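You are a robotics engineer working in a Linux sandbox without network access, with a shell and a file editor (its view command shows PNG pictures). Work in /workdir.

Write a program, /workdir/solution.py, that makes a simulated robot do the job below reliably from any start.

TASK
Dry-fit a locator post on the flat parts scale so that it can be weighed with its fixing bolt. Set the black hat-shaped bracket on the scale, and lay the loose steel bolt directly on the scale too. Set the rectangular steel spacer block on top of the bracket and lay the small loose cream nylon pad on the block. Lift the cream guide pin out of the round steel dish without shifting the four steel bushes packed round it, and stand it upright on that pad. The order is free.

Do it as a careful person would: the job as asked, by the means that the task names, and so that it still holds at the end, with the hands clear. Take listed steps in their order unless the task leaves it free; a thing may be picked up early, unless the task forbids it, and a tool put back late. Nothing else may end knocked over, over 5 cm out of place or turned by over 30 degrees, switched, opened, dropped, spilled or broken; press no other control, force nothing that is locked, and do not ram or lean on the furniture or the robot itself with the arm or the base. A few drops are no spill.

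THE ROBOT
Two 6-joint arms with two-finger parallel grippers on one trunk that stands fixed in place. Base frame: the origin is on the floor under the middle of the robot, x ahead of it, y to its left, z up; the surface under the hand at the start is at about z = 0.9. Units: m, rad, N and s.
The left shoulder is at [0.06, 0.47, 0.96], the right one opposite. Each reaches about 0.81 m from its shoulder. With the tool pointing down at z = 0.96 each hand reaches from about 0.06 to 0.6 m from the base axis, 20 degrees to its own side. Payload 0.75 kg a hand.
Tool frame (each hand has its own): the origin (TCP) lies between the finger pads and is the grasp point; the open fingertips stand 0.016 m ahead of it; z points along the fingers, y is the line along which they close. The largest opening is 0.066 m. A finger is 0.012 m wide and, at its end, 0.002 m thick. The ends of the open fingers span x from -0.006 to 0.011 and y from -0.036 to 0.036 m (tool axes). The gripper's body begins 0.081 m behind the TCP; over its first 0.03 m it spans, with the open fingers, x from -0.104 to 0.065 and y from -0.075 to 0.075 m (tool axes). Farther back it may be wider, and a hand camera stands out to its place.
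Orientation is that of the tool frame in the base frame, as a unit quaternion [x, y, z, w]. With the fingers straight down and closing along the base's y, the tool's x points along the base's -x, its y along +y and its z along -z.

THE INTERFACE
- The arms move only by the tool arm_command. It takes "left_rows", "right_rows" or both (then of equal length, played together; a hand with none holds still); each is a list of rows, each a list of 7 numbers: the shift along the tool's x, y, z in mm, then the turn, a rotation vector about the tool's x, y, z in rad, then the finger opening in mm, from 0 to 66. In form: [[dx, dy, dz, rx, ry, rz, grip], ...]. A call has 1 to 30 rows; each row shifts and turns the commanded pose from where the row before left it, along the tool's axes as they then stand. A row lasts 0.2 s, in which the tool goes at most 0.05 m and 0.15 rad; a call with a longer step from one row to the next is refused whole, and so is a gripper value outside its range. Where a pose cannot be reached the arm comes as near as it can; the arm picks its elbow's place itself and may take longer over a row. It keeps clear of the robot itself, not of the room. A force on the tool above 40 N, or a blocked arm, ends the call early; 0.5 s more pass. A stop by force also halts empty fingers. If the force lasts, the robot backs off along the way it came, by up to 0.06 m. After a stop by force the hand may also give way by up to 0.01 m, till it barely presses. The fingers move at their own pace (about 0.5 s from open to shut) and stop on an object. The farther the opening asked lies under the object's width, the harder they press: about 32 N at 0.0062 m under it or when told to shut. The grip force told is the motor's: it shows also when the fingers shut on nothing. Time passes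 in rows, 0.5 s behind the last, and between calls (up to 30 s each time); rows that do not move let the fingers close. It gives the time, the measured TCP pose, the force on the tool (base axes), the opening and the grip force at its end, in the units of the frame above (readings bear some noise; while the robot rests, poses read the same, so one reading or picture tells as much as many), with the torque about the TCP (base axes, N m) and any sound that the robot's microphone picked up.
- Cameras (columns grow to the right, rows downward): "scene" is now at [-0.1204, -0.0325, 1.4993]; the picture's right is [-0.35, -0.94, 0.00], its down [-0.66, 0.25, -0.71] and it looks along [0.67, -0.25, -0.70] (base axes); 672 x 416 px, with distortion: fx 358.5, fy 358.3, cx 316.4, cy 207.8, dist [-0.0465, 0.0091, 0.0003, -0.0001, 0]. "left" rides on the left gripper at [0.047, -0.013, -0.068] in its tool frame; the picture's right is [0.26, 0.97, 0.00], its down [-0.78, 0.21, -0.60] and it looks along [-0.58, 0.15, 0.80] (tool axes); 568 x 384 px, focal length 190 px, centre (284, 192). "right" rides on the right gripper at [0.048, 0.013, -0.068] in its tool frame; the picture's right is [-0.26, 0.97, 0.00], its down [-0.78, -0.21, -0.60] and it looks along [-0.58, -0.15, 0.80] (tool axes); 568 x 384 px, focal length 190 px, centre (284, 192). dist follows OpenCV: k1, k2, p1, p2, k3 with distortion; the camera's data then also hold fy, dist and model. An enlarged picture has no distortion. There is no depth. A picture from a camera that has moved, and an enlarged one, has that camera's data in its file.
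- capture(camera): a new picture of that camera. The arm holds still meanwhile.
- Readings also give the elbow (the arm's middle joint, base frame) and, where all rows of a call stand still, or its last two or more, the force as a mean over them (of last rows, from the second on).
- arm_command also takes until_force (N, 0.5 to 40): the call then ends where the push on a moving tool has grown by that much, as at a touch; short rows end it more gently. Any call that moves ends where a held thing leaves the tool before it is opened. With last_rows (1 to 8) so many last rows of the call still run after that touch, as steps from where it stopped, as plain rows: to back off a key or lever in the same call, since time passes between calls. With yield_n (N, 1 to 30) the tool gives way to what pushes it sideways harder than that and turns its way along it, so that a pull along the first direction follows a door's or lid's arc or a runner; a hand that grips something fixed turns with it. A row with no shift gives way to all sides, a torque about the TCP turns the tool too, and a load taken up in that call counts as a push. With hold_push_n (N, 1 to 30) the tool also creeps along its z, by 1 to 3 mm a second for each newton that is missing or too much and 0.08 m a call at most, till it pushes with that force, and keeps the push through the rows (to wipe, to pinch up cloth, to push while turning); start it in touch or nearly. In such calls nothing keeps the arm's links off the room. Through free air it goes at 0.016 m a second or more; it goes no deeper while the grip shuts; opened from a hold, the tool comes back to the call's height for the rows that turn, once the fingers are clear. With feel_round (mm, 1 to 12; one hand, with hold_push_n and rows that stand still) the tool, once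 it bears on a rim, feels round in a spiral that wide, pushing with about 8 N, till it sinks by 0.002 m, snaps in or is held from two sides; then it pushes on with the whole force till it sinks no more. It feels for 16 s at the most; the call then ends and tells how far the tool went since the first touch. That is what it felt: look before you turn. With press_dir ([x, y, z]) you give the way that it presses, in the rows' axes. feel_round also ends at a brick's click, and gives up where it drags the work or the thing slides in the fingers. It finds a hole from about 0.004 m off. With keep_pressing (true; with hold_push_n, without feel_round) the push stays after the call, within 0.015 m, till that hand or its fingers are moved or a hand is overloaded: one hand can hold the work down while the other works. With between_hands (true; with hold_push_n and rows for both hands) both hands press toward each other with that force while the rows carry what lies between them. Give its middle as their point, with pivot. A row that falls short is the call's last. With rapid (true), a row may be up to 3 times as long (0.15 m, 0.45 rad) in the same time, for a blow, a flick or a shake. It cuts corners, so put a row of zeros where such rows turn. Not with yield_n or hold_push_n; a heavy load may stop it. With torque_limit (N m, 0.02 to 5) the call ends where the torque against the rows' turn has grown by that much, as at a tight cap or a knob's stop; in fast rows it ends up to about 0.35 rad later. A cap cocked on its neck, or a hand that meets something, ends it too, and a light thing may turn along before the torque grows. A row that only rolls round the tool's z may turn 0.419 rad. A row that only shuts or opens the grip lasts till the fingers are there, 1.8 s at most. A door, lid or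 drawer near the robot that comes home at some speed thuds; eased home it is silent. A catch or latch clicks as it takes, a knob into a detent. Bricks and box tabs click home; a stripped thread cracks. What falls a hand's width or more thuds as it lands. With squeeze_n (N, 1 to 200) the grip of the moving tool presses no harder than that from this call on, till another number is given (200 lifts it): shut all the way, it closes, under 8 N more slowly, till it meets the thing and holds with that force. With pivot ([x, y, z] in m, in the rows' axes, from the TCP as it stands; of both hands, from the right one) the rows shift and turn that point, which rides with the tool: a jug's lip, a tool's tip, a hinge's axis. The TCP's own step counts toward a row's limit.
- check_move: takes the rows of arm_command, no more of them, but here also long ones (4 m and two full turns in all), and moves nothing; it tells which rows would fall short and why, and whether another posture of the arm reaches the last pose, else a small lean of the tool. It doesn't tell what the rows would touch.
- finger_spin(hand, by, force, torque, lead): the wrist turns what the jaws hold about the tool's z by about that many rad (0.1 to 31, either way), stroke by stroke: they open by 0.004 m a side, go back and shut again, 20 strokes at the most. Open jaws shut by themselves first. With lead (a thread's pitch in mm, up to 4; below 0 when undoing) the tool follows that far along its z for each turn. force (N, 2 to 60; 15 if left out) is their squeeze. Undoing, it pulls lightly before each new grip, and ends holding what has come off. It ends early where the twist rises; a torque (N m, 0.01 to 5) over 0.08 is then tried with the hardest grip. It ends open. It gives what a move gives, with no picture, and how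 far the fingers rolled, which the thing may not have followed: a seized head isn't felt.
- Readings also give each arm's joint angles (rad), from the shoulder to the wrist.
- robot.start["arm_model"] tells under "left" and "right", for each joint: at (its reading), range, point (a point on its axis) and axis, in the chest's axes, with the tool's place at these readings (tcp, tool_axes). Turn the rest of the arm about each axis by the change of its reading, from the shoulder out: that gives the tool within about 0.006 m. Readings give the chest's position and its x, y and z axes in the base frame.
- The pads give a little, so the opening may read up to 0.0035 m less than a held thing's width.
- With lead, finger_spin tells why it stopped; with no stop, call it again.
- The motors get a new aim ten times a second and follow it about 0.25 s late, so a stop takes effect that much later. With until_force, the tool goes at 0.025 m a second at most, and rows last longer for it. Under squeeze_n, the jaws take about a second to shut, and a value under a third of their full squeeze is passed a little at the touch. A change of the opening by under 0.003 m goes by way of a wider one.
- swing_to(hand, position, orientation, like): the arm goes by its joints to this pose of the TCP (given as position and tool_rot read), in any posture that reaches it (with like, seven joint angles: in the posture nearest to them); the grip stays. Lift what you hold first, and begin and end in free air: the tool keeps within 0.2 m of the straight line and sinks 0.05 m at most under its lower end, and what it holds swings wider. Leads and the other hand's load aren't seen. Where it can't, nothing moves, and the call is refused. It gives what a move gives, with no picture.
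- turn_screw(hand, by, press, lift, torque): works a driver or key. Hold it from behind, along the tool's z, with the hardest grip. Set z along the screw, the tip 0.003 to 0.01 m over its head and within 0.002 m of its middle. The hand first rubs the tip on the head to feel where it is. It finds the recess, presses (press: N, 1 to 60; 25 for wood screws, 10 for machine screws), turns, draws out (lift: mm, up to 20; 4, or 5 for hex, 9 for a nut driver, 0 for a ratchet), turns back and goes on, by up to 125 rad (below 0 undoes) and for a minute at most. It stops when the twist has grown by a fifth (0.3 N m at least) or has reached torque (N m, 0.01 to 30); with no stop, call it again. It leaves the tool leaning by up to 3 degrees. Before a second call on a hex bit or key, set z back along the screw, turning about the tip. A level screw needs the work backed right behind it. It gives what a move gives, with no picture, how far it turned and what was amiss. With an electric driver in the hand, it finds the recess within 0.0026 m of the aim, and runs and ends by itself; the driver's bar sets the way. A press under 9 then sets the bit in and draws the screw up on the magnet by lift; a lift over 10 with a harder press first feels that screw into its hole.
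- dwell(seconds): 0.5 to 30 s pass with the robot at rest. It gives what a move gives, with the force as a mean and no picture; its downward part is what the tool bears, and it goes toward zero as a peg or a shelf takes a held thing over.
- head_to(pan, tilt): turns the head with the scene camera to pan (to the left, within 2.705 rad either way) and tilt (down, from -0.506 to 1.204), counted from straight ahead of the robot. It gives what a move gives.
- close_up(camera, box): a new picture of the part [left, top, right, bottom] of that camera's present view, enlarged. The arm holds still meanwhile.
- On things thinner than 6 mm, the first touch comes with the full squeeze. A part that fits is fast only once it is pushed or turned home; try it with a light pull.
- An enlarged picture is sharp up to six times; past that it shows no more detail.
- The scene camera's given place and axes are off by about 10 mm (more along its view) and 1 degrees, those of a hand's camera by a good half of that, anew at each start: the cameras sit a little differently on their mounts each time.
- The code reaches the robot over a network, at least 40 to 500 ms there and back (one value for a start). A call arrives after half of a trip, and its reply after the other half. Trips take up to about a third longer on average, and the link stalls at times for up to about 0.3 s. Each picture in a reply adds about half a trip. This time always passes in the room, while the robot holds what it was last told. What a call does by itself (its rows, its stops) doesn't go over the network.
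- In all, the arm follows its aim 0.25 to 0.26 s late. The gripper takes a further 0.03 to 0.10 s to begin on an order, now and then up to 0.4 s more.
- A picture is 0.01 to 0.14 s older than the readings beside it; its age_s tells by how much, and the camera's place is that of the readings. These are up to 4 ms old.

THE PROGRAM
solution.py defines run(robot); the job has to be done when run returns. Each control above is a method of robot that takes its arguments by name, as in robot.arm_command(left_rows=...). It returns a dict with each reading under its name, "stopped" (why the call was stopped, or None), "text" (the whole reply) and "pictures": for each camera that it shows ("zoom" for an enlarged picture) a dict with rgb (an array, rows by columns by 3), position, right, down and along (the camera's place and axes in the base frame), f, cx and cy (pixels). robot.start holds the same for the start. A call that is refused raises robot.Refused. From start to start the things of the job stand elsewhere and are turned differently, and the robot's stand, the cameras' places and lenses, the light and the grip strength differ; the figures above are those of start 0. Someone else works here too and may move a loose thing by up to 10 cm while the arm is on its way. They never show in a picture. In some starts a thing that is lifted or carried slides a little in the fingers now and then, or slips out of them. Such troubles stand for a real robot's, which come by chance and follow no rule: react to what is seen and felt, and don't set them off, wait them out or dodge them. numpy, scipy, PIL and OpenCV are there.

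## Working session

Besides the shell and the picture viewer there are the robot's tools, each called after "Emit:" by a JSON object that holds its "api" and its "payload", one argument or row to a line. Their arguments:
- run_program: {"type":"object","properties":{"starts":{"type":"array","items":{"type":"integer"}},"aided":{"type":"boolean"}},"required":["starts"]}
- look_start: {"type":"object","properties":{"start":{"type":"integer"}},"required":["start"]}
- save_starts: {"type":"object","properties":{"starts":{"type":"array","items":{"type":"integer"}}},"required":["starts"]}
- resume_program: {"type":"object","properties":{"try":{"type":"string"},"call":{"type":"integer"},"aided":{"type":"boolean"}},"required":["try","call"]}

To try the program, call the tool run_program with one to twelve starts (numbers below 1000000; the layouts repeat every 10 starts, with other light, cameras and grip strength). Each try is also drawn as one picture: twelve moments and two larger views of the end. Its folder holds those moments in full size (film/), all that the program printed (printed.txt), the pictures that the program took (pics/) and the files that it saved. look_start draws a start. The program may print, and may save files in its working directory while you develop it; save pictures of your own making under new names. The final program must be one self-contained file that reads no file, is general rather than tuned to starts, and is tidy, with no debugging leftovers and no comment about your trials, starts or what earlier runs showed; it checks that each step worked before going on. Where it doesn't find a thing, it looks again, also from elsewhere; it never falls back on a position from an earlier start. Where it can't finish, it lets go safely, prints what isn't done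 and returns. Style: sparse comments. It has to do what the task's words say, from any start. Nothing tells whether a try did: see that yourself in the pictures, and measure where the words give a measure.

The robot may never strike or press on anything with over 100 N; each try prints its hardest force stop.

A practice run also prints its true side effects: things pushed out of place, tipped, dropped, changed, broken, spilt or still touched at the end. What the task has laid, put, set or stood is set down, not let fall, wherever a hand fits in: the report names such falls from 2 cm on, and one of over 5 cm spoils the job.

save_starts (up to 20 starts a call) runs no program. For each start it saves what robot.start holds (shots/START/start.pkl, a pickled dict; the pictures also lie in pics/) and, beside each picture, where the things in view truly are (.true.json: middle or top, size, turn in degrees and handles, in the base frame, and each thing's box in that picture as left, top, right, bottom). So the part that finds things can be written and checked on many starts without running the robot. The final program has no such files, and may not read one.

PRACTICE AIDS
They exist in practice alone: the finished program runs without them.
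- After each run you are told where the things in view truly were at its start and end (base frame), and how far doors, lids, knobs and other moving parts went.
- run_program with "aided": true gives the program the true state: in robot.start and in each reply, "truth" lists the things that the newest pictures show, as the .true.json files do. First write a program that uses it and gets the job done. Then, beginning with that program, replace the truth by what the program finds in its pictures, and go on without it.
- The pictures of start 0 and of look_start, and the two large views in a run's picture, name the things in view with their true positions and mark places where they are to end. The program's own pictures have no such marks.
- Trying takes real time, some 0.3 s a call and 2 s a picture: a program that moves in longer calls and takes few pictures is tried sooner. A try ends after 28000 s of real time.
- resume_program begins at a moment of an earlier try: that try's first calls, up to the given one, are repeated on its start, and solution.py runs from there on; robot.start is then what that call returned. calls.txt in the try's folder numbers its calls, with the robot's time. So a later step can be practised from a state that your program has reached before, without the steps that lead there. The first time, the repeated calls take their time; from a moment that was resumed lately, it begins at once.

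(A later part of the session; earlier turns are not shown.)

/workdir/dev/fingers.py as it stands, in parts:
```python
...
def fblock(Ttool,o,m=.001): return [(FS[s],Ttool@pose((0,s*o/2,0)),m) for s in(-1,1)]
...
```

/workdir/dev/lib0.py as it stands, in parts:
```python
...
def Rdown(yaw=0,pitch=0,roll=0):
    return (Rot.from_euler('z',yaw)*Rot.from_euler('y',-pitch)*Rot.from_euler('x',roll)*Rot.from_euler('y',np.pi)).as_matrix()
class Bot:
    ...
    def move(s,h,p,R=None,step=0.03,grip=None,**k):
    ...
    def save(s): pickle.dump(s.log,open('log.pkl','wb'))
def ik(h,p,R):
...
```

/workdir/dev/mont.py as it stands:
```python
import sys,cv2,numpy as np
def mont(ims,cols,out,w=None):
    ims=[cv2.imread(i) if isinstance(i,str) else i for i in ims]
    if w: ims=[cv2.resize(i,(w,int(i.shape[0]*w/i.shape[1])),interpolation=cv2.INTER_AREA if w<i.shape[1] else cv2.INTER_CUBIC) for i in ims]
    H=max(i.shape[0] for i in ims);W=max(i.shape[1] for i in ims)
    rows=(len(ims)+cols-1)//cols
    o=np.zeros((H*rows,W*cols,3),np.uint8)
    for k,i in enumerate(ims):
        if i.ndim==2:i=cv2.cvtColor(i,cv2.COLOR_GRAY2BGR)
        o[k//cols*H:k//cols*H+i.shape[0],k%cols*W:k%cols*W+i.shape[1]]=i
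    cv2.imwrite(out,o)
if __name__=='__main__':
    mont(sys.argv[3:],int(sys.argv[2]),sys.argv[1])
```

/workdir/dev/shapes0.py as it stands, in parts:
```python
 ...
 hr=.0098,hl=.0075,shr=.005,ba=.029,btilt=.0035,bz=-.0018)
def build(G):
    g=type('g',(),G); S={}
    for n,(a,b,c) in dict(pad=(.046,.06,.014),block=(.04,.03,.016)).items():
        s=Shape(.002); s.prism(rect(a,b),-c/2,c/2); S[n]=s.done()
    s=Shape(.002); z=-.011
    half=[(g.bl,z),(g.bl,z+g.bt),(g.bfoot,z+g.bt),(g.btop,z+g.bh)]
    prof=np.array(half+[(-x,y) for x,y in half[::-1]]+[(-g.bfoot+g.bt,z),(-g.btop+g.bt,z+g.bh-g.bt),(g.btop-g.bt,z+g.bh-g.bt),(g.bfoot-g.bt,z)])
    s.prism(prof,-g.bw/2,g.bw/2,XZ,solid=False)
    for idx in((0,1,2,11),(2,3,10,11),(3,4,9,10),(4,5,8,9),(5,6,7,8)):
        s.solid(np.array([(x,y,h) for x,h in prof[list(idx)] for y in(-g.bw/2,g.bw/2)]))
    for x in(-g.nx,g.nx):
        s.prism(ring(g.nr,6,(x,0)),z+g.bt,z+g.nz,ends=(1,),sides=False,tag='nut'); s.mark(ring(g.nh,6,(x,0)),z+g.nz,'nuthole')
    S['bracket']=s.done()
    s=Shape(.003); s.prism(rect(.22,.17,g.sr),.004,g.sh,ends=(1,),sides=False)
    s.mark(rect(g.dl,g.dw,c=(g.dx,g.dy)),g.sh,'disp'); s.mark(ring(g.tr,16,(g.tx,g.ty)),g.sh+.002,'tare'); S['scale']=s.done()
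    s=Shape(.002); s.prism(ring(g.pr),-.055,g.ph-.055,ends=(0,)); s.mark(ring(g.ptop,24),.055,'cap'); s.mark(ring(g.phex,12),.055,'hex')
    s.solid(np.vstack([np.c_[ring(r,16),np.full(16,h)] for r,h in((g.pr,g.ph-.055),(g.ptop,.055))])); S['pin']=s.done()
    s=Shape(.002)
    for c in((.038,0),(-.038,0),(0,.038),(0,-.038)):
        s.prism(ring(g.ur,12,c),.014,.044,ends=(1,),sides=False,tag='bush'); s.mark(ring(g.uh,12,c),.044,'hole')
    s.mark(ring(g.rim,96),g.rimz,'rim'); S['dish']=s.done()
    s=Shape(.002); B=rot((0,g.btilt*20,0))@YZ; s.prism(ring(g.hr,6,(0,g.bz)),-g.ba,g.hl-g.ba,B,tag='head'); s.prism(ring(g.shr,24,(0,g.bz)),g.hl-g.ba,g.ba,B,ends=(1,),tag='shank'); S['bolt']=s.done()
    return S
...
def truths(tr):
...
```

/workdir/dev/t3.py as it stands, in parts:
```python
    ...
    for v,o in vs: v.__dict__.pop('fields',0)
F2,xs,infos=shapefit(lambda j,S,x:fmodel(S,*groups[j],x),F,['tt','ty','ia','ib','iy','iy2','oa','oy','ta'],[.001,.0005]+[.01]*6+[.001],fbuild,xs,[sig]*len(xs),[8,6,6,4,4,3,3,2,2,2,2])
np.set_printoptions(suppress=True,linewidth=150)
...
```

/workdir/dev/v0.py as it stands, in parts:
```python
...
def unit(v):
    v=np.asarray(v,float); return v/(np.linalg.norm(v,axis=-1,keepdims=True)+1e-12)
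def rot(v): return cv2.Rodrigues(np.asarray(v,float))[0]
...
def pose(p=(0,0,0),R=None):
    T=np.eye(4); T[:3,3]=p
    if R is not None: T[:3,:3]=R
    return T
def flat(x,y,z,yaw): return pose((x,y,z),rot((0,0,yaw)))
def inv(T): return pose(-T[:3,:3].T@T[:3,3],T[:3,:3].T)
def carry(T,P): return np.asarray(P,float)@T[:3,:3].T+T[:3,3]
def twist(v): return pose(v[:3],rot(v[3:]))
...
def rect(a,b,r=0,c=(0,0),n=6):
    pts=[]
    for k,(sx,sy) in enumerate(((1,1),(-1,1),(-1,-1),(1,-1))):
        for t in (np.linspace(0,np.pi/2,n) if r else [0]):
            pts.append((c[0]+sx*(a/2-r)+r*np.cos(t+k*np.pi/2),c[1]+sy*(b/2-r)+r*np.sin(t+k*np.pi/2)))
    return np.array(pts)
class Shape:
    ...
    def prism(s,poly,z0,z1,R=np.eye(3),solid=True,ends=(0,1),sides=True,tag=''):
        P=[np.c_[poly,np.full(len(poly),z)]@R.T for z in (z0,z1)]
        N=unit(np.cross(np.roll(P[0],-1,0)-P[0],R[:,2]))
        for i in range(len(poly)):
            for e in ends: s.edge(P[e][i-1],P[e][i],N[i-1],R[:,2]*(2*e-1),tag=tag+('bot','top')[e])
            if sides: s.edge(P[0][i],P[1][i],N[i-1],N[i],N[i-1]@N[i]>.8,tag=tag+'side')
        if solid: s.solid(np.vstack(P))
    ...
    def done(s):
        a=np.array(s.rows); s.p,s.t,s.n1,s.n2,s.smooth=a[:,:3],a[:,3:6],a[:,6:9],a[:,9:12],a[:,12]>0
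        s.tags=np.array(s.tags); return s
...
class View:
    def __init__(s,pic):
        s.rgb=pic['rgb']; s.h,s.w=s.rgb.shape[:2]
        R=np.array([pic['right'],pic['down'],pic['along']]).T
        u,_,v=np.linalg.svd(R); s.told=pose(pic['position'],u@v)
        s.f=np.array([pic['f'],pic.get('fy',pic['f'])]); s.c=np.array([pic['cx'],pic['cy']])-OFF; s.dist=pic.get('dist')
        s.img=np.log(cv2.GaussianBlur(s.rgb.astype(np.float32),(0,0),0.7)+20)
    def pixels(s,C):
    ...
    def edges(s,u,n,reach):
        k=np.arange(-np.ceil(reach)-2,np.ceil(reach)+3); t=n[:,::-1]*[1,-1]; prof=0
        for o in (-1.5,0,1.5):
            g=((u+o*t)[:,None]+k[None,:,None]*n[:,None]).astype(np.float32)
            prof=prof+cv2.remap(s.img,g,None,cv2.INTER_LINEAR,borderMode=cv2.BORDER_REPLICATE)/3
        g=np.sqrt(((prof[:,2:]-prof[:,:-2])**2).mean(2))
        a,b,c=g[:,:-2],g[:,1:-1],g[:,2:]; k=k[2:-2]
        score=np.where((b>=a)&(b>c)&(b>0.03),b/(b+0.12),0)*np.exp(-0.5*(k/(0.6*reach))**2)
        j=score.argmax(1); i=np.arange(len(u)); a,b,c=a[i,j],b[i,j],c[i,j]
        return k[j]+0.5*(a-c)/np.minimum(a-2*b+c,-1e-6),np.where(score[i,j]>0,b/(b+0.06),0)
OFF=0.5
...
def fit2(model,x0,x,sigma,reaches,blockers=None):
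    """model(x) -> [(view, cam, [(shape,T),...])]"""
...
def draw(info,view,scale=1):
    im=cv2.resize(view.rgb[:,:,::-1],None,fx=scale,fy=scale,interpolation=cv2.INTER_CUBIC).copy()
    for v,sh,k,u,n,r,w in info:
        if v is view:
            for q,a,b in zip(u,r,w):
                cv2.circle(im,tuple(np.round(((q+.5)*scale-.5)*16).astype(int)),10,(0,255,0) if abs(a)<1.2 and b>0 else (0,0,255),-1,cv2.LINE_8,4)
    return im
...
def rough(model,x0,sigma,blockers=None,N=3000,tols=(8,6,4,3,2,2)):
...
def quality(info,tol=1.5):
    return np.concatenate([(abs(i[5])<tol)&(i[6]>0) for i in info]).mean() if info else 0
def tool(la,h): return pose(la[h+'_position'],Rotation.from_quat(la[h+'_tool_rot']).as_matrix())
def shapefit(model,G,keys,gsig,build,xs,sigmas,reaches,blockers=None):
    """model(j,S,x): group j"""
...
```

View /workdir/view/a.png

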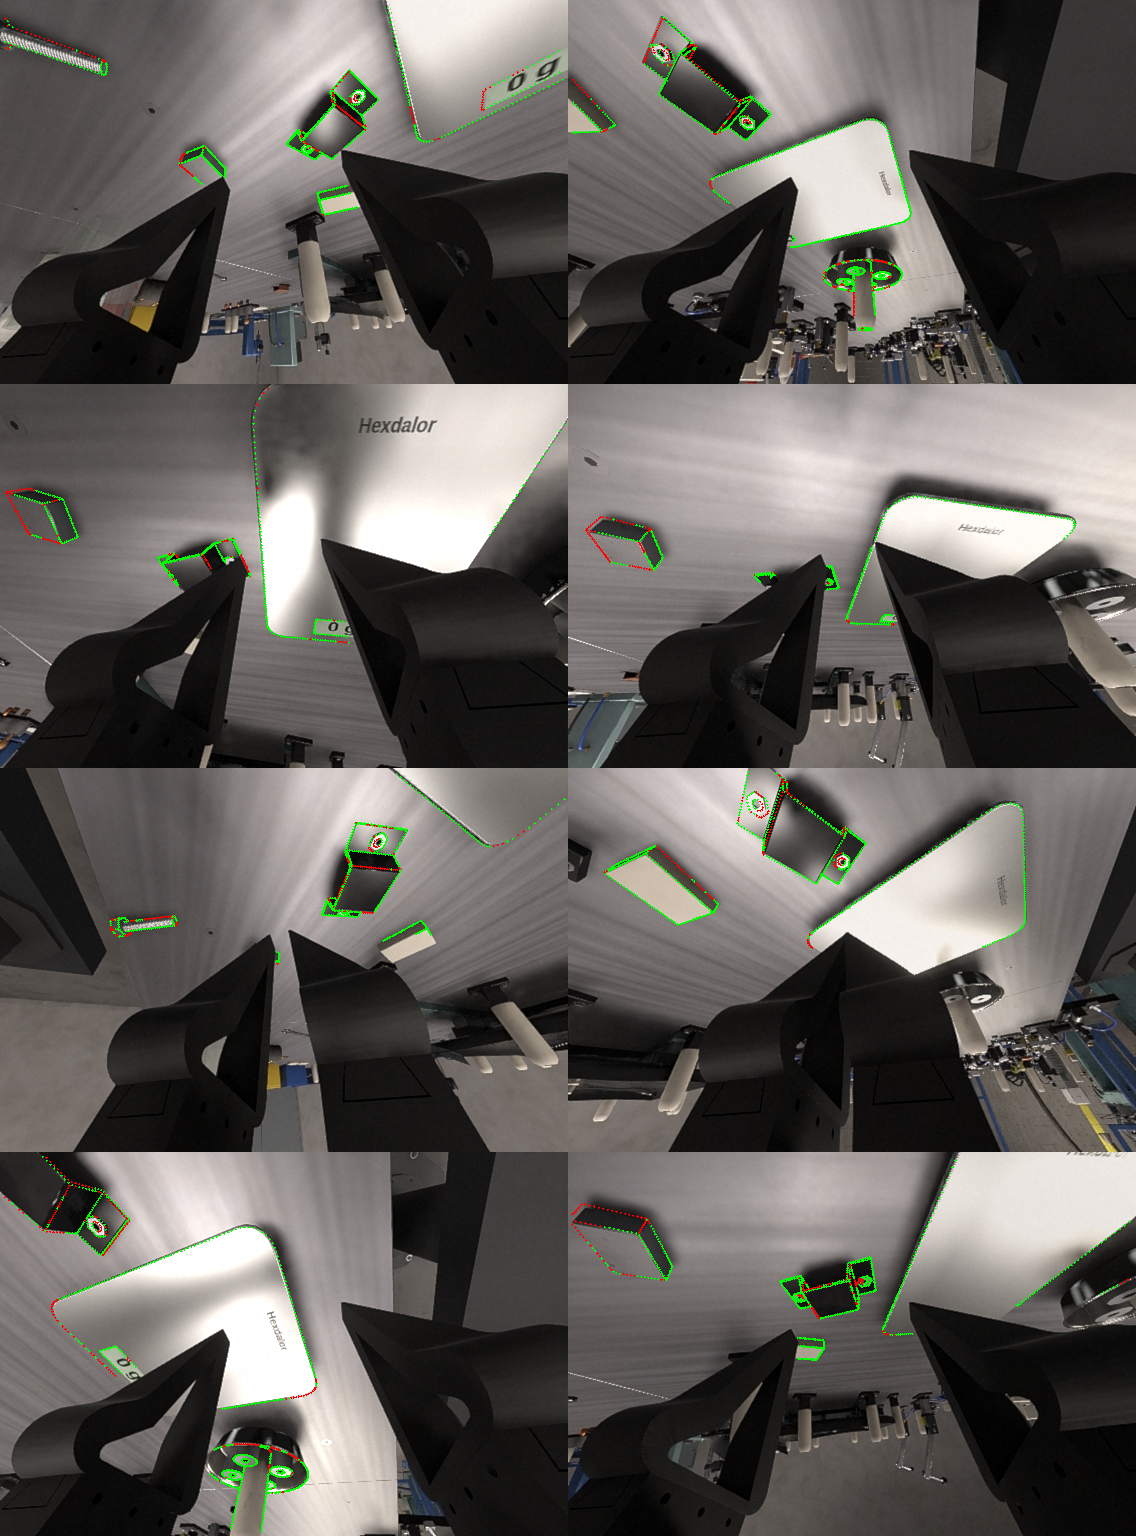

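```bash
cd /workdir/dev; python3 - <<'EOF'
s=open('shapes0.py').read()
s=s.replace("for n,(a,b,c) in dict(pad=(.046,.06,.014),block=(.04,.03,.016)).items():\n        s=Shape(.002); s.prism(rect(a,b),-c/2,c/2); S[n]=s.done()","for n,(a,b,c,e,f) in dict(pad=(.046,.06,.014,g.pe,g.pf),block=(.04,.03,.016,g.ke,g.kf)).items():\n        s=Shape(.002); s.prism(rect(a-e,b-e),-c/2+f,c/2-f); S[n]=s.done()")
s=s.replace("G=dict(","G=dict(pe=.0005,pf=.0002,ke=.0005,kf=.0002,sa=.22,sb=.17,")
s=s.replace("rect(.22,.17,g.sr)","rect(g.sa,g.sb,g.sr)")
open('shapes0.py','w').write(s)
EOF
cat > t5.py <<'EOF'
from shapes0 import *
from fingers import *
from mont import mont
import glob,time
np.set_printoptions(suppress=True,linewidth=170)
loc=pickle.load(open('loc.pkl','rb')); groups=[]; xs=[]; sigs=[]; S=build(G)
ORD=['scale','dish','pin','pad','block','bracket','bolt']
for f in sorted(glob.glob('/workdir/runs/004*/log.pkl')):
    L=pickle.load(open(f,'rb')); T=truths(L[0][2]['truth'])
    V=[View(r['pictures']['zoom']) for n,k,r in L if n=='close_up'][:8]
    m=lambda x:[(v,v.told@twist(x[:6]),[(S[n],T[n]) for n in T]) for v in V[:2]]; sg=[.01]*3+[.02]*3
    x=rough(m,np.zeros(6),sg,tols=(12,8,8,6,4,3,2)); x,C,info=fit2(m,np.zeros(6),x,sg,[5,4,3,2]); print(x.round(4),quality(info))
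    H=[]; X=[x,np.zeros(21)]; sg=sg+[.0003,.0003,1e-4]*3+[.0003,.0003,.005]*4
    for h in('right','left'):
        for i,x,C,q,M in loc[f,h][::2]:
            r=L[i][2]; v=View(r['pictures'][h]); v.o=r['_last'][h+'_opening']; v.M=M; H.append((v,tool(r['_last'],h),M)); X.append(x); sg+=[.02]*3+[.1]*3
    groups.append((T,V,H)); xs.append(np.concatenate(X)); sigs.append(sg)
def model(j,S,x):
    T,V,H=groups[j]
    B=[(S[n],pose((x[6+3*i],x[7+3*i],0))@T[n]@flat(0,0,0,x[8+3*i])) for i,n in enumerate(ORD)]
    return [(v,v.told@twist(x[:6]),B) for v in V]+[(v,pose(Tt[:3,3]+y[:3],rot(y[3:])@Tt[:3,:3])@M,B) for (v,Tt,M),y in zip(H,x[27:].reshape(-1,6))]
bl=lambda v,c:fblock(c@inv(v.M),v.o) if hasattr(v,'o') else []
keys=[k for k in G if k not in('ph',)]
G2,xs,infos=shapefit(model,G,keys,[.003 if k!='sh' else .0003 for k in keys],build,xs,sigs,[6,5,4,4,3,3,2,2,2],bl)
for x in xs: print(x[:6].round(4),(x[6:27]*1000).round(1))
pickle.dump((G2,xs),open('shape.pkl','wb'))
V=groups[1][1]
ims=[draw(infos[1],v,2) for v in V]
mont([i[200:-200,400:-400] for i in ims[2:6]]+[ims[7][:432,100:644],ims[7][-432:,700:1244]],2,'/workdir/view/a.png')
EOF
time python3 t5.py
```

```text
[-0.0001  0.0014  0.0057 -0.0073  0.0021 -0.0016] 0.8765432098765432
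[0.0023 0.0021 0.0073 0.004  0.0077 0.01  ] 0.9149676777722526
[-0.0017  0.0008 -0.0106  0.0149 -0.0079  0.0183] 0.9256198347107438
6 0.668
5 0.763
4 0.789
4 0.799
3 0.813
3 0.818
2 0.82
2 0.818
2 0.817
{'pe': (-0.16, 0.05), 'pf': (0.86, 0.03), 'ke': (1.0, 0.04), 'kf': (1.01, 0.04), 'sa': (217.62, 0.11), 'sb': (168.11, 0.06), 'bw': (43.87, 0.05), 'bl': (45.39, 0.04), 'bt': (1.26, 0.05), 'btop': (21.54, 0.04), 'bfoot': (26.08, 0.05), 'bh': (21.07, 0.05), 'nx': (36.1, 0.05), 'nz': (6.04, 0.06), 'nr': (6.66, 0.05), 'nh': (2.43, 0.08), 'sr': (18.86, 0.13), 'sh': (17.24, 0.06), 'dx': (87.21, 0.07), 'dl': (23.99, 0.11), 'dw': (60.06, 0.13), 'dy': (-0.57, 0.07), 'tx': (85.47, 0.13), 'ty': (54.45, 0.1), 'tr': (9.48, 0.08), 'pr': (18.06, 0.02), 'ptop': (10.95, 0.05), 'phex': (4.96, 0.08), 'ur': (16.22, 0.02), 'uh': (4.85, 0.05), 'rim': (74.64, 0.03), 'rimz': (40.97, 0.04), 'hr': (9.56, 0.06), 'hl': (6.04, 0.09), 'shr': (4.64, 0.03), 'ba': (28.05, 0.06), 'btilt': (3.53, 0.15), 'bz': (-1.41, 0.13)}
[-0.0093  0.0001  0.008  -0.0097  0.0125 -0.0029] [-0.1  0.4 -0.  -0.1 -0.5 -0.  -0.  -0.3  0.  -0.2 -0.1  6.6  0.   0.5  3.2  0.2  0.  -2.3  0.1  0.  10.1]
[-0.0087 -0.0009  0.009  -0.0001  0.0195  0.0106] [-0.1  0.3  0.   0.  -0.  -0.   0.2  0.   0.  -0.  -0.1  0.4 -0.3  0.4 -1.6  0.3 -0.3 -4.4 -0.1 -0.3  4.7]
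[-0.0072 -0.004  -0.0108  0.0092 -0.0016  0.0164] [-0.1  0.3  0.   0.  -0.1  0.   0.2  0.  -0.  -0.1 -0.2 -0.2 -0.2  0.2  2.3  0.3 -0.4 -1.4 -0.2  0.1  7.3]
real	2m48.434s
user	2m35.868s
sys	0m8.970s
```

View /workdir/view/a.png

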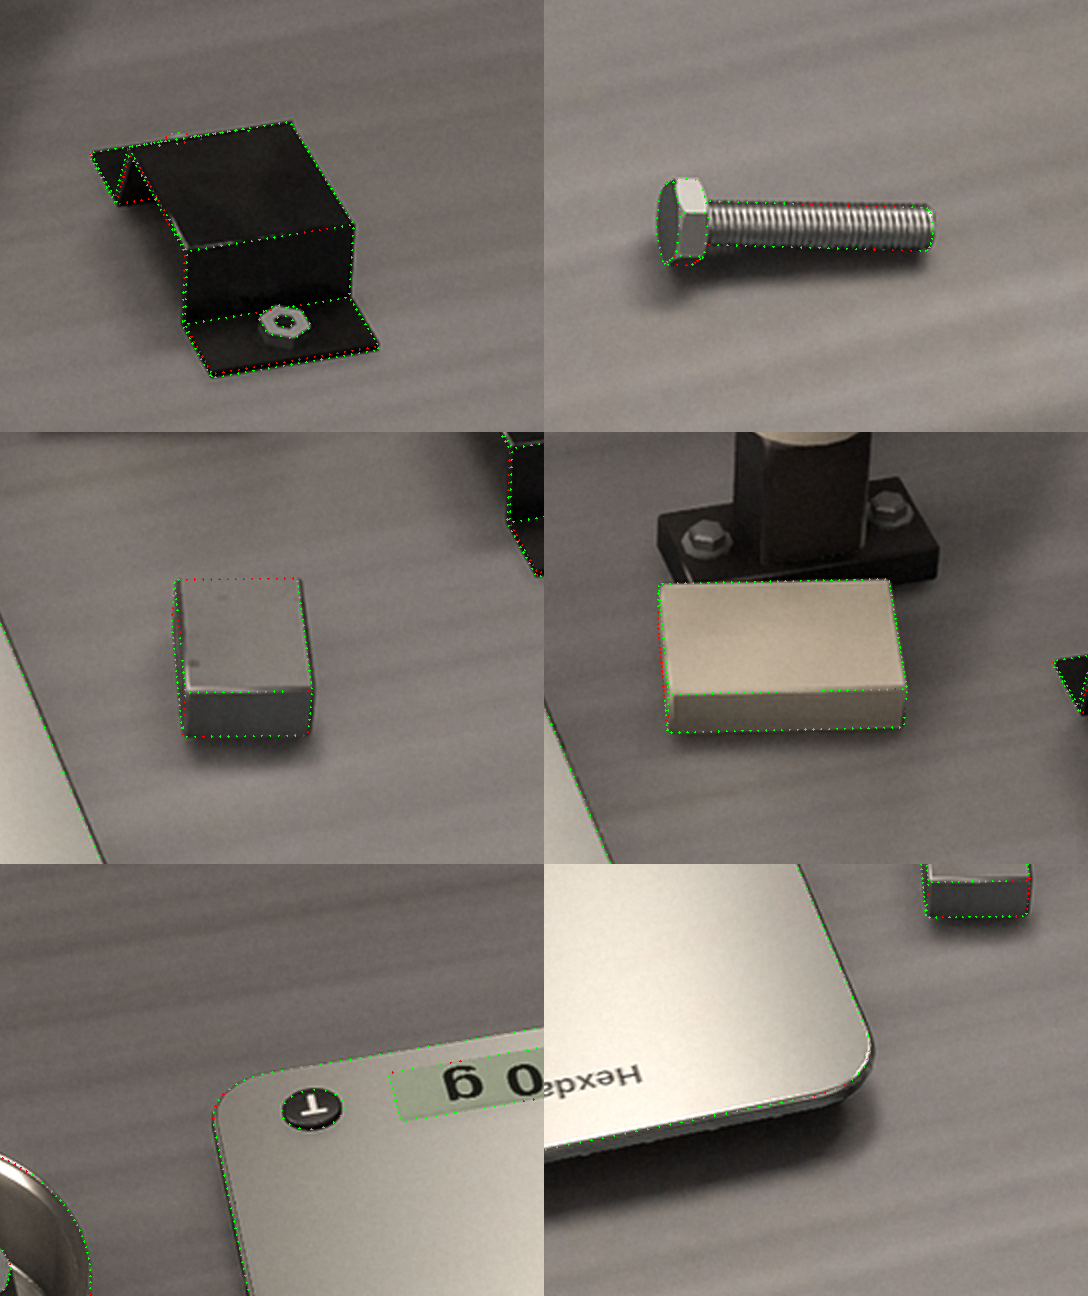

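```bash
cd /workdir/dev; python3 - <<'EOF'
s=open('v0.py').read()
s=s.replace("s.img=np.log(cv2.GaussianBlur(s.rgb.astype(np.float32),(0,0),0.7)+20)","s.lin=cv2.GaussianBlur(s.rgb.astype(np.float32),(0,0),0.7)+20; s.img=np.log(s.lin)")
s=s.replace("cv2.remap(s.img,g","cv2.remap(s.lin,g")
s=s.replace("""        score=np.where((b>=a)&(b>c)&(b>0.03),b/(b+0.12),0)*np.exp(-0.5*(k/(0.6*reach))**2)
        j=score.argmax(1); i=np.arange(len(u)); a,b,c=a[i,j],b[i,j],c[i,j]
        return k[j]+0.5*(a-c)/np.minimum(a-2*b+c,-1e-6),np.where(score[i,j]>0,b/(b+0.06),0)""","""        e=b/prof[:,2:-2].mean(2)
        score=np.where((b>=a)&(b>c)&(e>0.03),e/(e+0.12),0)*np.exp(-0.5*(k/(0.6*reach))**2)
        j=score.argmax(1); i=np.arange(len(u)); a,b,c,e=a[i,j],b[i,j],c[i,j],e[i,j]
        return k[j]+np.clip(0.5*(a-c)/np.minimum(a-2*b+c,-1e-6),-.5,.5),np.where(score[i,j]>0,e/(e+0.06),0)""")
open('v0.py','w').write(s)
EOF
python3 t5.py | tail -4; sed -i "s/^F2,xs,infos=shapefit(lambda j,S,x:fmodel(S,\*groups\[j\],x),F,\['tt','ty','ia','ib','iy','iy2','oa','oy','ta'\]/F2,xs,infos=shapefit(lambda j,S,x:fmodel(S,*groups[j],x),F,['tt','ty','ia','ib','iy','iy2','oa','oy','ta']/; s/\[8,6,6,4,4,3,3,2,2,2,2\]/[4,3,3,2,2,2]/" t3.py; python3 t3.py | grep -A1 "tt'\|^\[ *-\?0\.00"
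```

```text
{'pe': (0.14, 0.05), 'pf': (0.78, 0.03), 'ke': (1.03, 0.04), 'kf': (0.88, 0.04), 'sa': (217.37, 0.11), 'sb': (167.82, 0.06), 'bw': (43.84, 0.05), 'bl': (45.28, 0.04), 'bt': (1.95, 0.05), 'btop': (21.56, 0.04), 'bfoot': (26.35, 0.05), 'bh': (21.53, 0.05), 'nx': (36.1, 0.05), 'nz': (6.29, 0.06), 'nr': (6.42, 0.04), 'nh': (2.68, 0.07), 'sr': (18.63, 0.13), 'sh': (17.27, 0.06), 'dx': (87.14, 0.07), 'dl': (24.03, 0.11), 'dw': (60.09, 0.13), 'dy': (-0.52, 0.07), 'tx': (85.43, 0.13), 'ty': (54.54, 0.11), 'tr': (9.6, 0.08), 'pr': (18.05, 0.02), 'ptop': (10.88, 0.05), 'phex': (5.05, 0.08), 'ur': (16.11, 0.02), 'uh': (5.16, 0.04), 'rim': (74.66, 0.03), 'rimz': (41.08, 0.04), 'hr': (9.63, 0.06), 'hl': (5.99, 0.09), 'shr': (4.73, 0.03), 'ba': (28.06, 0.06), 'btilt': (3.21, 0.15), 'bz': (-1.32, 0.13)}
[-0.009   0.0005  0.0077 -0.0092  0.0121 -0.0028] [ 0.   0.3 -0.  -0.1 -0.4 -0.  -0.1 -0.3  0.  -0.  -0.1  6.5  0.1  0.4  4.  -0.  -0.  -5.1  0.1  0.  11. ]
[-0.0082  0.0001  0.0094  0.0012  0.0189  0.0108] [ 0.   0.2  0.  -0.  -0.1 -0.   0.1 -0.1  0.   0.   0.   0.5 -0.3  0.4 -1.7  0.  -0.2 -5.8  0.1 -0.2  6.5]
[-0.0069 -0.0034 -0.011   0.0099 -0.0019  0.0166] [ 0.   0.3  0.   0.1 -0.   0.   0.2  0.  -0.  -0.  -0.2  0.5 -0.2  0.1  2.2  0.2 -0.3 -1.4 -0.3  0.   6.4]
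{'tt': (1.7, 0.07), 'ty': (0.06, 0.03), 'ia': (21.11, 0.16), 'ib': (26.28, 0.16), 'iy': (5.33, 0.07), 'iy2': (5.91, 0.05), 'oa': (17.2, 0.12), 'oy': (27.98, 0.19), 'ta': (4.96, 0.04)}
right [ 1.6  3.8 -0.2] [-0.22 -0.05  0.1 ] 0.86
--
[ 0.0003  0.0013  0.0005 -0.0011  0.0007 -0.0011] [0.0033 0.0033 0.0074 0.0053 0.0061 0.0065] [0.86 0.88 0.87 0.88 0.86 0.86 0.88 1.   1.   1.   0.98 0.99 1.   0.99 0.99 1.   0.91 1.   0.96 1.   0.97 1.   1.   1.   0.94 1.   0.99 1.   0.94
 1.   0.97 0.98 0.96 0.99 0.97 1.   0.92 1.   0.98 1.   0.97 1.   0.97 0.99 0.94 1.   1.  ]
```

```bash
cd /workdir/dev; python3 - <<'EOF'
import re
s=open('shapes0.py').read()
a=s.index('G=dict('); b=s.index('def build')
s=s[:a]+"""G=dict(pe=.0003,pf=.0007,ke=.001,kf=.0007,sa=.218,sb=.168,bw=.044,bl=.0452,bt=.002,btop=.0216,bfoot=.0263,bh=.0217,nx=.036,nz=.0063,nr=.0064,nh=.0027,
 sr=.019,sh=.0175,dx=.0872,dl=.024,dw=.06,dy=0,tx=.0857,ty=.0548,tr=.0096,
 pr=.018,ph=.092,ptop=.011,phex=.005,ur=.016,uh=.005,rim=.0747,rimz=.0412,
 hr=.0097,hl=.006,shr=.0048,ba=.028,btilt=.0033,bz=-.0013)
"""+s[b:]
open('shapes0.py','w').write(s)
s=open('fingers.py').read()
s=re.sub(r'F=dict\(.*','F=dict(ta=.0049,tb=.0049,tt=.0017,ty=0.,ia=.0211,ib=.0263,iy=.0053,iy2=.0059,oa=.0172,oy=.028)',s,1)
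open('fingers.py','w').write(s)
EOF
python3 t4.py > /dev/null
cat > t6.py <<'EOF'
from shapes0 import *
np.set_printoptions(suppress=True,linewidth=190,precision=2)
loc=pickle.load(open('loc.pkl','rb'))
def chain(am,q):
    T=np.eye(4); P=[];A=[]
    for i in range(7):
        p,a=np.array(am['point'][i])+[0,0,.96],np.array(am['axis'][i])
        if not a.any(): continue
        P.append(carry(T,p)); A.append(T[:3,:3]@a)
        R=rot(unit(a)*(q[i]-am['at'][i])); T=T@pose(p-R@p,R)
    return np.array(P),np.array(A),T@pose(np.array(am['tcp'])+[0,0,.96],np.array(am['tool_axes']).T)
data={}
for (f,h),rows in loc.items():
    L=pickle.load(open(f,'rb')); am=L[0][2]['arm_model'][h]; D=[]; qprev=None
    for i,x,C,q,M in rows:
        la=L[i][2]['_last']; qq=np.array(la[h+'_joint angles']); P,A,T=chain(am,qq); Tt=tool(la,h)
        j=i-1
        while L[j][0]!='arm_command': j-=1
        j-=1
        while L[j][0]!='arm_command': j-=1
        dq=(qq-np.array(L[j][2][h+'_joint angles']))[[0,1,3,4,5,6]]
        J=np.r_[np.cross(A,Tt[:3,3]-P).T,A.T]
        z=Tt[:3,2]; ms=[((P[1]+P[2])/2,.8,1),((P[2]+P[4])/2,.7,2),(P[4]+.09*z,.9,4)]
        tau=np.array([sum(A[k]@np.cross(c-P[k],[0,0,-9.8*m]) for c,m,l in ms if k<=l) for k in range(6)])
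        D.append((x,C,J,tau,dq,Tt,qq[[0,1,3,4,5,6]]))
    data[f[-14:-8],h]=D
    print(f[-14:-8],h,'fk err',(np.array(T[:3,3])-Tt[:3,3])*1000)
pickle.dump(data,open('kin.pkl','wb'))
def design(d,terms):
    x,C,J,tau,dq,Tt,q=d; cols=[]
    if 'o' in terms: cols.append(J)
    if 't' in terms: cols.append(np.kron(np.eye(2),Tt[:3,:3]))
    if 'g' in terms: cols.append((J*tau)[:,[1,2,3,4]])
    if 'b' in terms: cols.append(J*np.sign(dq))
    if 's' in terms: cols.append(J*q)
    if 'w' in terms: cols.append(np.eye(6))
    return np.hstack(cols)
for terms in('o','ot','og','otg','ob','otb','otgb','ots','otw'):
    print(terms)
    for k,D in data.items():
        Ws=[np.linalg.cholesky(np.linalg.inv(d[1]+np.diag([.0003]*3+[.002]*3)**2)).T for d in D]
        A=np.vstack([W@design(d,terms) for W,d in zip(Ws,D)]); y=np.concatenate([W@d[0] for W,d in zip(Ws,D)])
        c=np.linalg.solve(A.T@A+np.eye(A.shape[1])/.05**2,A.T@y); r=np.array([d[0]-design(d,terms)@c for d in D])
        print('  ',k,r[:,:3].std(0)*1000,np.degrees(r[:,3:].std(0)),np.degrees(c) if terms in('o','ob','og') else '')
EOF
python3 t6.py
```

```text
start2 right fk err [-0.09 -0.06  0.12]
start2 left fk err [-0.11 -0.33 -0.24]
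start3 right fk err [-0.16  0.24  0.36]
start3 left fk err [-0.31 -0.23 -0.29]
start8 right fk err [-0.29  0.61 -0.02]
start8 left fk err [ 0.3  -0.15  0.49]
o
   ('start2', 'right') [1.72 2.74 1.81] [0.97 0.62 0.46] [-1.24 -2.03  2.39  4.77 -2.02 -2.83]
   ('start2', 'left') [0.55 1.27 1.18] [0.16 0.28 0.14] [-0.43 -1.23  1.68  1.86 -1.72  3.37]
   ('start3', 'right') [1.12 1.72 1.11] [0.18 0.22 0.2 ] [-0.19 -1.08  1.72  1.1  -1.53 -2.89]
   ('start3', 'left') [0.73 0.89 1.36] [0.15 0.24 0.16] [-0.39  0.13 -0.07 -0.05  1.5  -2.7 ]
   ('start8', 'right') [1.31 2.51 0.95] [0.39 0.56 0.22] [ 0.46 -0.34  0.5  -0.76 -0.26  7.43]
   ('start8', 'left') [0.69 0.87 0.63] [0.15 0.14 0.18] [-0.16 -0.16  0.16 -0.09  0.73  5.75]
ot
   ('start2', 'right') [1.76 1.37 1.67] [0.92 0.58 0.48] 
   ('start2', 'left') [0.65 0.6  0.84] [0.1  0.23 0.11] 
   ('start3', 'right') [0.93 0.6  0.6 ] [0.15 0.21 0.19] 
   ('start3', 'left') [0.6  0.72 1.41] [0.18 0.28 0.15] 
   ('start8', 'right') [0.65 0.63 0.61] [0.25 0.19 0.14] 
   ('start8', 'left') [0.59 0.54 0.62] [0.14 0.11 0.14] 
og
   ('start2', 'right') [1.59 2.53 1.56] [1.06 0.67 0.47] [-1.27 -2.94  0.    4.73 -1.89 -2.94  0.15  0.62  1.81  0.03]
   ('start2', 'left') [0.52 1.24 1.07] [0.21 0.25 0.14] [-0.4  -1.57  1.17  1.77 -1.6   3.39  0.05  0.15  0.39 -0.59]
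   ('start3', 'right') [1.03 1.48 0.66] [0.21 0.31 0.17] [-0.21 -1.39  0.26  1.08 -1.32 -2.95  0.05  0.34  1.14 -0.19]
   ('start3', 'left') [0.68 0.79 1.13] [0.16 0.22 0.15] [-0.41  0.61 -2.06 -0.01  2.07 -2.75 -0.06  0.46  0.28 -1.33]
   ('start8', 'right') [0.9  1.76 0.7 ] [0.66 0.33 0.23] [ 0.48 -0.76  2.66 -0.84 -0.09  7.47  0.06 -0.62  2.72  0.9 ]
   ('start8', 'left') [0.66 0.73 0.56] [0.15 0.14 0.17] [-0.14 -0.38 -1.74 -0.12  1.25  5.79  0.04  0.44  0.47 -1.17]
otg
   ('start2', 'right') [1.68 1.45 1.72] [0.97 0.57 0.49] 
   ('start2', 'left') [0.7  0.59 0.87] [0.09 0.23 0.11] 
   ('start3', 'right') [0.92 0.59 0.56] [0.15 0.23 0.18] 
   ('start3', 'left') [0.44 0.76 1.08] [0.18 0.22 0.11] 
   ('start8', 'right') [0.59 0.67 0.59] [0.28 0.17 0.15] 
   ('start8', 'left') [0.63 0.6  0.56] [0.14 0.13 0.14] 
ob
   ('start2', 'right') [1.71 2.59 1.93] [1.08 0.63 0.52] [-1.24 -2.14  2.38  4.89 -1.95 -2.9   0.04  0.16 -0.02 -0.15 -0.02 -0.12]
   ('start2', 'left') [0.58 1.14 1.22] [0.18 0.23 0.15] [-0.47 -1.29  1.79  1.9  -1.79  3.31  0.01  0.   -0.01 -0.01  0.12  0.03]
   ('start3', 'right') [1.21 1.6  1.25] [0.23 0.23 0.23] [-0.17 -1.21  1.94  1.05 -1.71 -2.89 -0.05 -0.04 -0.05 -0.07  0.08 -0.02]
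   ('start3', 'left') [0.6  0.81 1.34] [0.16 0.28 0.16] [-0.42  0.15 -0.14 -0.01  1.56 -2.76  0.01 -0.01  0.03 -0.07  0.05  0.06]
   ('start8', 'right') [0.89 2.19 0.67] [0.58 0.4  0.2 ] [ 0.44 -0.22  0.15 -0.86  0.14  7.42  0.04  0.14  0.18 -0.38  0.07  0.01]
   ('start8', 'left') [0.69 0.78 0.69] [0.13 0.14 0.09] [-0.12 -0.21  0.29 -0.2   0.62  5.83  0.06 -0.08 -0.06  0.07  0.02  0.23]
otb
   ('start2', 'right') [1.77 1.45 1.78] [0.94 0.57 0.47] 
   ('start2', 'left') [0.65 0.57 0.81] [0.09 0.21 0.11] 
   ('start3', 'right') [0.86 0.61 0.52] [0.14 0.19 0.18] 
   ('start3', 'left') [0.57 0.68 1.4 ] [0.18 0.29 0.14] 
   ('start8', 'right') [0.62 0.55 0.6 ] [0.23 0.17 0.17] 
   ('start8', 'left') [0.55 0.53 0.61] [0.14 0.12 0.06] 
otgb
   ('start2', 'right') [1.66 1.47 1.72] [0.95 0.56 0.48] 
   ('start2', 'left') [0.66 0.56 0.8 ] [0.09 0.21 0.11] 
   ('start3', 'right') [0.83 0.61 0.45] [0.13 0.2  0.18] 
   ('start3', 'left') [0.47 0.72 1.09] [0.18 0.25 0.11] 
   ('start8', 'right') [0.49 0.54 0.55] [0.26 0.16 0.17] 
   ('start8', 'left') [0.55 0.56 0.54] [0.14 0.12 0.06] 
ots
   ('start2', 'right') [1.63 1.36 1.69] [0.98 0.57 0.49] 
   ('start2', 'left') [0.67 0.54 0.86] [0.09 0.21 0.11] 
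   ('start3', 'right') [0.82 0.55 0.55] [0.15 0.2  0.2 ] 
   ('start3', 'left') [0.58 0.51 0.89] [0.16 0.18 0.08] 
   ('start8', 'right') [0.49 0.61 0.52] [0.26 0.17 0.16] 
   ('start8', 'left') [0.37 0.6  0.54] [0.11 0.1  0.13] 
otw
   ('start2', 'right') [1.53 1.32 1.7 ] [0.94 0.62 0.47] 
   ('start2', 'left') [0.63 0.58 0.91] [0.11 0.21 0.11] 
   ('start3', 'right') [0.95 0.51 0.6 ] [0.13 0.22 0.18] 
   ('start3', 'left') [0.45 0.35 1.  ] [0.14 0.25 0.14] 
   ('start8', 'right') [0.56 0.5  0.57] [0.27 0.16 0.16] 
   ('start8', 'left') [0.55 0.46 0.53] [0.13 0.11 0.13] <stdin>:11: DeprecationWarning: 'count' is passed as positional argument
```

```bash
cd /workdir
cat > dev/e4.py <<'EOF'
def run(robot):
    b=Bot(robot)
    am=robot.start['arm_model']['right']
    def fk(q):
        a,e1=q[0],1.375-q[1]; e2=e1-q[2]+0.196
        W=np.array([0.06,-0.47,0.96])+np.array([np.cos(a),np.sin(a),0])*(.3059*np.cos(e1)+.3*np.cos(e2))+np.array([0,0,.3059*np.sin(e1)+.3*np.sin(e2)])
        R=(Rot.from_euler('z',a)*Rot.from_euler('y',-e2)*Rot.from_euler('XYX',q[3:])*Rot.from_euler('y',np.pi/2)).as_matrix()
        return W+.2*R[:,2],R
    b.move('left',[0.22,0.55,1.2],Rdown(0))
    np.set_printoptions(suppress=True,linewidth=190,precision=1)
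    for p,R in(([0.33,-0.33,1.0],Rdown(0.3,0)),([0.5,-0.1,1.0],Rdown(0.7,0.4))):
        b.move('right',p,R); q0=ik('right',p,R)[0]; print(q0*1000)
        for d in [4,8,12,16,20,24,28,32,36,40,40,36,32,28,24,20,16,12,8,4,0,-4,-8,-12,-16,-20,-20,0,10,20,40,0,-20]:
            q=q0+d/1000*np.array([1,-1,1,1,1,1])
            r=b.move('right',*fk(q))
            qr=ik('right',*b.pose('right'))[0]; qj=np.array(r['right_joint angles'])[[0,1,3,4,5,6]]
            print(d,(qj-q0)*1000*np.array([1,-1,1,1,1,1]),r['right_ft_force'])
    b.save()
EOF
cat dev/lib0.py dev/e4.py > solution.py; cd dev; cat > t7.py <<'EOF'
from lib0 import *
import glob
np.set_printoptions(suppress=True,linewidth=190,precision=1)
for f in sorted(glob.glob('/workdir/runs/004*/log.pkl')):
    L=pickle.load(open(f,'rb')); s=L[0][2]
    for h in('right','left'):
        p=np.array(s[h+'_position']);R=Rot.from_quat(s[h+'_tool_rot']).as_matrix(); rows=[]; qp=ik(h,p,R)
        for n,k,r in L:
            if n=='arm_command' and h+'_rows' in k:
                for w in k[h+'_rows']:
                    qp=ik(h,p,R); p=p+R@np.array(w[:3])/1000; R=R@Rot.from_rotvec(w[3:6]).as_matrix()
                qc=ik(h,p,R); qr=ik(h,r[h+'_position'],Rot.from_quat(r[h+'_tool_rot']).as_matrix())
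                if qc and qr and qp: rows.append(np.r_[qc[0]-qr[0],qc[0]-qp[0],qc[1]])
        a=np.array(rows)
        print(f[-14:-8],h)
        for j in range(6):
            up=a[:,6+j]>.008; dn=a[:,6+j]<-.008
            print('   ',j,'up',np.sort(a[up,j])*1000,'dn',np.sort(a[dn,j])*1000)
EOF
python3 t7.py | head -21
```

```text
start2 right
    0 up [-4.3 -3.8 -3.6 -3.1 -2.5 -2.1 -0.7  0.8  1.1  2.7] dn [-10.8  -8.5  -5.4  -5.3  -5.2  -5.   16.6  20.4]
    1 up [-15.4   3.6   4.3   4.7   5.1   5.2   6.6   7.3   8.3  11.5  14.6] dn [-24.9 -24.7 -23.4 -22.8 -22.2 -19.8]
    2 up [ 1.4  2.8  6.3  6.6  7.4  9.2 14.1] dn [-19.8 -19.4 -17.8 -16.4 -15.6 -15.4 -14.4  -8.8  -8.2  -3.3  -1.3]
    3 up [ 8.3  9.8 10.  10.6 11.1 11.8 12.5 13.6 14.1 14.8] dn [-2.9  1.2  6.   6.5  6.7]
    4 up [ 0.9  1.9  2.4  3.3  6.3  6.6  6.8  7.1  8.2  8.3  8.5 10.5 10.6] dn [-13.7 -12.6  -8.9  -7.7  -4.7  -3.9]
    5 up [-3.7 -2.4 -1.4  0.5  1.2  1.4  2.2  4.9  5.  10.5] dn [-18.3 -14.2  -8.   -5.3  -4.8  -3.9  -3.6  12.2  15.5]
start2 left
    0 up [-12.4 -10.4  10.8  11.7  12.9  13.5  17.8  18. ] dn [2.5 4.2 4.3 5.5 5.5]
    1 up [-12.2  -0.4   3.1   3.7   3.9   9.4  10.7  13.8  16.1] dn [-35.9 -22.2  -5.8]
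    2 up [1.9 4.4 4.4] dn [-25.3 -21.7 -21.6 -21.1 -18.1 -15.7 -15.6 -14.7 -11.7]
    3 up [-8.7 -7.8 -6.4] dn [-43.4 -21.7 -18.4 -17.6 -17. ]
    4 up [-6.1  2.6  6.3  9.1  9.7 10.9 11.4] dn [-8.1 -6.3 -6.1 -4.2  5.1]
    5 up [-8.6 -7.5  4.7  7.8  8.3 14.  30.3] dn [-4.3 -2.3 -1.1  3.2  3.5  3.6 10.4]
start3 right
    0 up [-3.1  1.1  1.1  1.1  1.5  2.8  3.5  4.1] dn [-6.3 -5.6 -4.6 -4.5 -3.4 13.2 14.3]
    1 up [-2.  -0.5  2.3  2.6  3.9  4.6  5.4  5.6  5.7  5.7 10.4 12.6] dn [-32.1 -31.2 -27.8 -25.3 -15.9]
    2 up [ 6.4  7.9  7.9 10.7 15.4 16.5 18.3] dn [-19.1 -18.4 -14.4 -13.9 -13.5 -13.4 -11.7 -11.3 -10.6  -6.9  -6.7  -0.3]
    3 up [ 0.6  4.8  6.6  7.1  8.4  8.4  9.  12.6] dn [-10.3  -7.5  -4.3  -3.7  -3.   -1.5   2.1]
    4 up [-3.7 -2.2 -1.7  3.1  4.6  4.8  5.   5.1  5.7  6.5  6.9  7.3 14.6] dn [-14.4 -10.3  -8.1  -7.8  -5.9  -3.4]
    5 up [ 0.6  1.7  4.6  5.1  5.8  5.9  9.  10.2] dn [-11.3  -9.7  -8.1  -8.1  -6.8  -6.6  -6.   -5.8  -5.7  -2.    4.   12.3]
```

Emit:
{"api": "run_program", "payload": {
  "starts": [8],
  "aided": true
}}

```text
start 8: the program ran to its end; ended at 75 s after 69 calls; force stops 0; side effects: none; picture: runs/006_start8/film.png
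truly, at the start (base frame, m): black hat bracket middle [0.5, -0.203, 0.911], turned 107.0 degrees; parts scale pan top [0.455, -0.05, 0.918], turned 90.0 degrees; bolt middle [0.317, -0.327, 0.909], turned 26.0 degrees; low steel spacer block middle [0.45, -0.344, 0.908], turned -16.0 degrees; spare nylon rest pad middle [0.631, -0.252, 0.907], turned -20.0 degrees; nylon guide pin middle [0.483, 0.15, 0.969], turned 90.0 degrees; steel spacer bush middle [0.483, 0.188, 0.929], turned 90.0 degrees; steel spacer bush middle [0.483, 0.112, 0.929], turned 90.0 degrees; steel spacer bush middle [0.445, 0.15, 0.929], turned 90.0 degrees; steel spacer bush middle [0.521, 0.15, 0.929], turned 90.0 degrees; parts scale middle [0.473, -0.05, 0.909], turned 90.0 degrees; parts scale tare button middle [0.559, 0.005, 0.919], slid to -0.0 (shut 0.0, open 0.002); steel parts dish middle [0.483, 0.15, 0.921], turned 90.0 degrees; measuring jug middle [0.44, -0.58, 0.972], turned 120.0 degrees
truly, at the end (base frame, m): black hat bracket middle [0.5, -0.203, 0.911], turned 107.0 degrees; parts scale pan top [0.455, -0.05, 0.918], turned 90.0 degrees; bolt middle [0.317, -0.327, 0.909], turned 26.0 degrees; low steel spacer block middle [0.45, -0.344, 0.908], turned -16.0 degrees; spare nylon rest pad middle [0.631, -0.252, 0.907], turned -20.0 degrees; nylon guide pin middle [0.483, 0.15, 0.969], turned 90.0 degrees; steel spacer bush middle [0.483, 0.188, 0.929], turned 90.0 degrees; steel spacer bush middle [0.483, 0.112, 0.929], turned 90.0 degrees; steel spacer bush middle [0.445, 0.15, 0.929], turned 90.0 degrees; steel spacer bush middle [0.521, 0.15, 0.929], turned 90.0 degrees; parts scale middle [0.473, -0.05, 0.909], turned 90.0 degrees; parts scale tare button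 middle [0.559, 0.005, 0.919], slid to -0.0 (shut 0.0, open 0.002); steel parts dish middle [0.483, 0.15, 0.921], turned 90.0 degrees
truly, parts that move: parts scale tare button slides from 0 (shut) to 2 (open) mm: -0 at the start, -0 to -0 on the way, -0 at the end
3.9, -0.7, 0.4]
-8 [-9.4  2.5  0.8 -0.  -8.1 -9.4] [-9.4, -4.9, -3.3]
-12 [-14.4  -3.5  -4.2  -2.   -8.1 -14.4] [-10.0, -3.7, -2.9]
-16 [-15.4  -6.5  -7.2  -9.  -13.1 -21.4] [-8.1, -3.5, -1.2]
-20 [-22.4 -10.5 -13.2  -9.  -13.1 -28.4] [-10.5, -4.1, -2.7]
-20 [-24.4 -11.5 -14.2  -9.  -13.1 -28.4] [-10.2, -4.0, -2.3]
0 [ -7.4 -10.5  -2.2  -0.   -4.1  -7.4] [10.0, 3.2, 1.6]
10 [ 3.6 -3.5  9.8 12.   2.9  1.6] [11.7, 6.1, 0.1]
20 [10.6  7.5 19.8 23.  10.9  6.6] [12.7, 5.8, 0.8]
40 [32.6 21.5 33.8 40.  35.9 32.6] [11.3, 6.2, -0.5]
0 [ 4.6 10.5  6.8  9.   7.9  3.6] [-10.3, -5.0, -3.2]
-20 [-21.4  -8.5 -13.2  -9.  -15.1 -26.4] [-10.2, -5.3, -3.4]
[ 699.1  504.6 1098.6    0.4 1138.6   -1. ]
4 [ 0.9  0.6 -7.6  8.6 13.4  1. ] [-11.8, -9.0, -3.9]
8 [ 5.9  0.6 -5.6  9.6 13.4  6. ] [5.7, 4.6, 3.8]
12 [10.9  0.6 -0.6  9.6 16.4 11. ] [2.6, 1.4, 1.0]
16 [12.9  0.6  1.4 15.6 20.4 11. ] [8.1, 6.0, 2.6]
20 [16.9  0.6  4.4 18.6 23.4 15. ] [8.8, 7.5, 2.6]
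24 [19.9  0.6  6.4 22.6 32.4 18. ] [4.0, 2.4, -1.3]
28 [24.9  0.6 16.4 27.6 34.4 22. ] [14.0, 12.5, 3.3]
32 [30.9  0.6 20.4 29.6 34.4 27. ] [14.9, 12.9, 2.0]
36 [35.9  1.6 23.4 29.6 37.4 34. ] [16.8, 14.0, 1.2]
40 [38.9  1.6 25.4 37.6 43.4 38. ] [16.5, 13.5, 1.6]
40 [38.9  1.6 27.4 37.6 44.4 38. ] [16.1, 14.4, 1.5]
36 [37.9  3.6 27.4 39.6 44.4 38. ] [10.7, 10.9, 0.7]
32 [35.9  3.6 27.4 34.6 43.4 34. ] [1.6, 2.4, -5.6]
28 [30.9  3.6 23.4 32.6 43.4 32. ] [-5.5, -3.0, -6.1]
24 [26.9  3.6 20.4 27.6 41.4 27. ] [-5.4, -3.9, -4.3]
20 [23.9  3.6 18.4 23.6 34.4 25. ] [-5.9, -4.1, -3.3]
16 [21.9  3.6 15.4 15.6 29.4 22. ] [-3.2, -2.2, -1.3]
12 [12.9  3.6 11.4 15.6 22.4 13. ] [-6.1, -5.3, -2.5]
8 [10.9  3.6 11.4 11.6 16.4 11. ] [-9.2, -7.0, -2.5]
4 [5.9 3.6 8.4 9.6 9.4 6. ] [-8.8, -7.0, -0.6]
0 [ 0.9  0.6 -2.6  4.6  9.4  3. ] [-16.2, -11.6, -5.6]
-4 [-1.1 -1.4 -4.6 -0.4  8.4  1. ] [-14.6, -11.9, -3.7]
-8 [-6.1 -6.4 -9.6 -3.4  6.4 -2. ] [-14.8, -12.8, -2.6]
-12 [-10.1 -10.4 -14.6 -10.4  -4.6 -13. ] [-2.5, -2.2, 3.2]
-16 [-13.1 -13.4 -14.6 -12.4  -5.6 -13. ] [-13.1, -10.3, -2.5]
-20 [-17.1 -20.4 -23.6 -17.4  -7.6 -16. ] [-16.2, -11.5, -4.2]
-20 [-17.1 -20.4 -25.6 -17.4  -7.6 -16. ] [-15.0, -11.3, -3.5]
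0 [  0.9 -20.4 -16.6  -9.4   4.4   3. ] [10.0, 8.3, 2.6]
10 [  7.9 -20.4   1.4   9.6  16.4  10. ] [5.9, 3.7, -2.2]
20 [ 17.9 -19.4   8.4  20.6  20.4  18. ] [18.5, 15.0, 1.5]
40 [38.9  3.6 32.4 36.6 41.4 36. ] [9.7, 8.9, -1.9]
0 [ 0.9  1.6  1.4  6.6 13.4 -2. ] [-14.0, -11.8, -2.9]
-20 [-17.1 -15.4 -16.6 -16.4  -7.6 -20. ] [-15.3, -12.1, -3.2]
```

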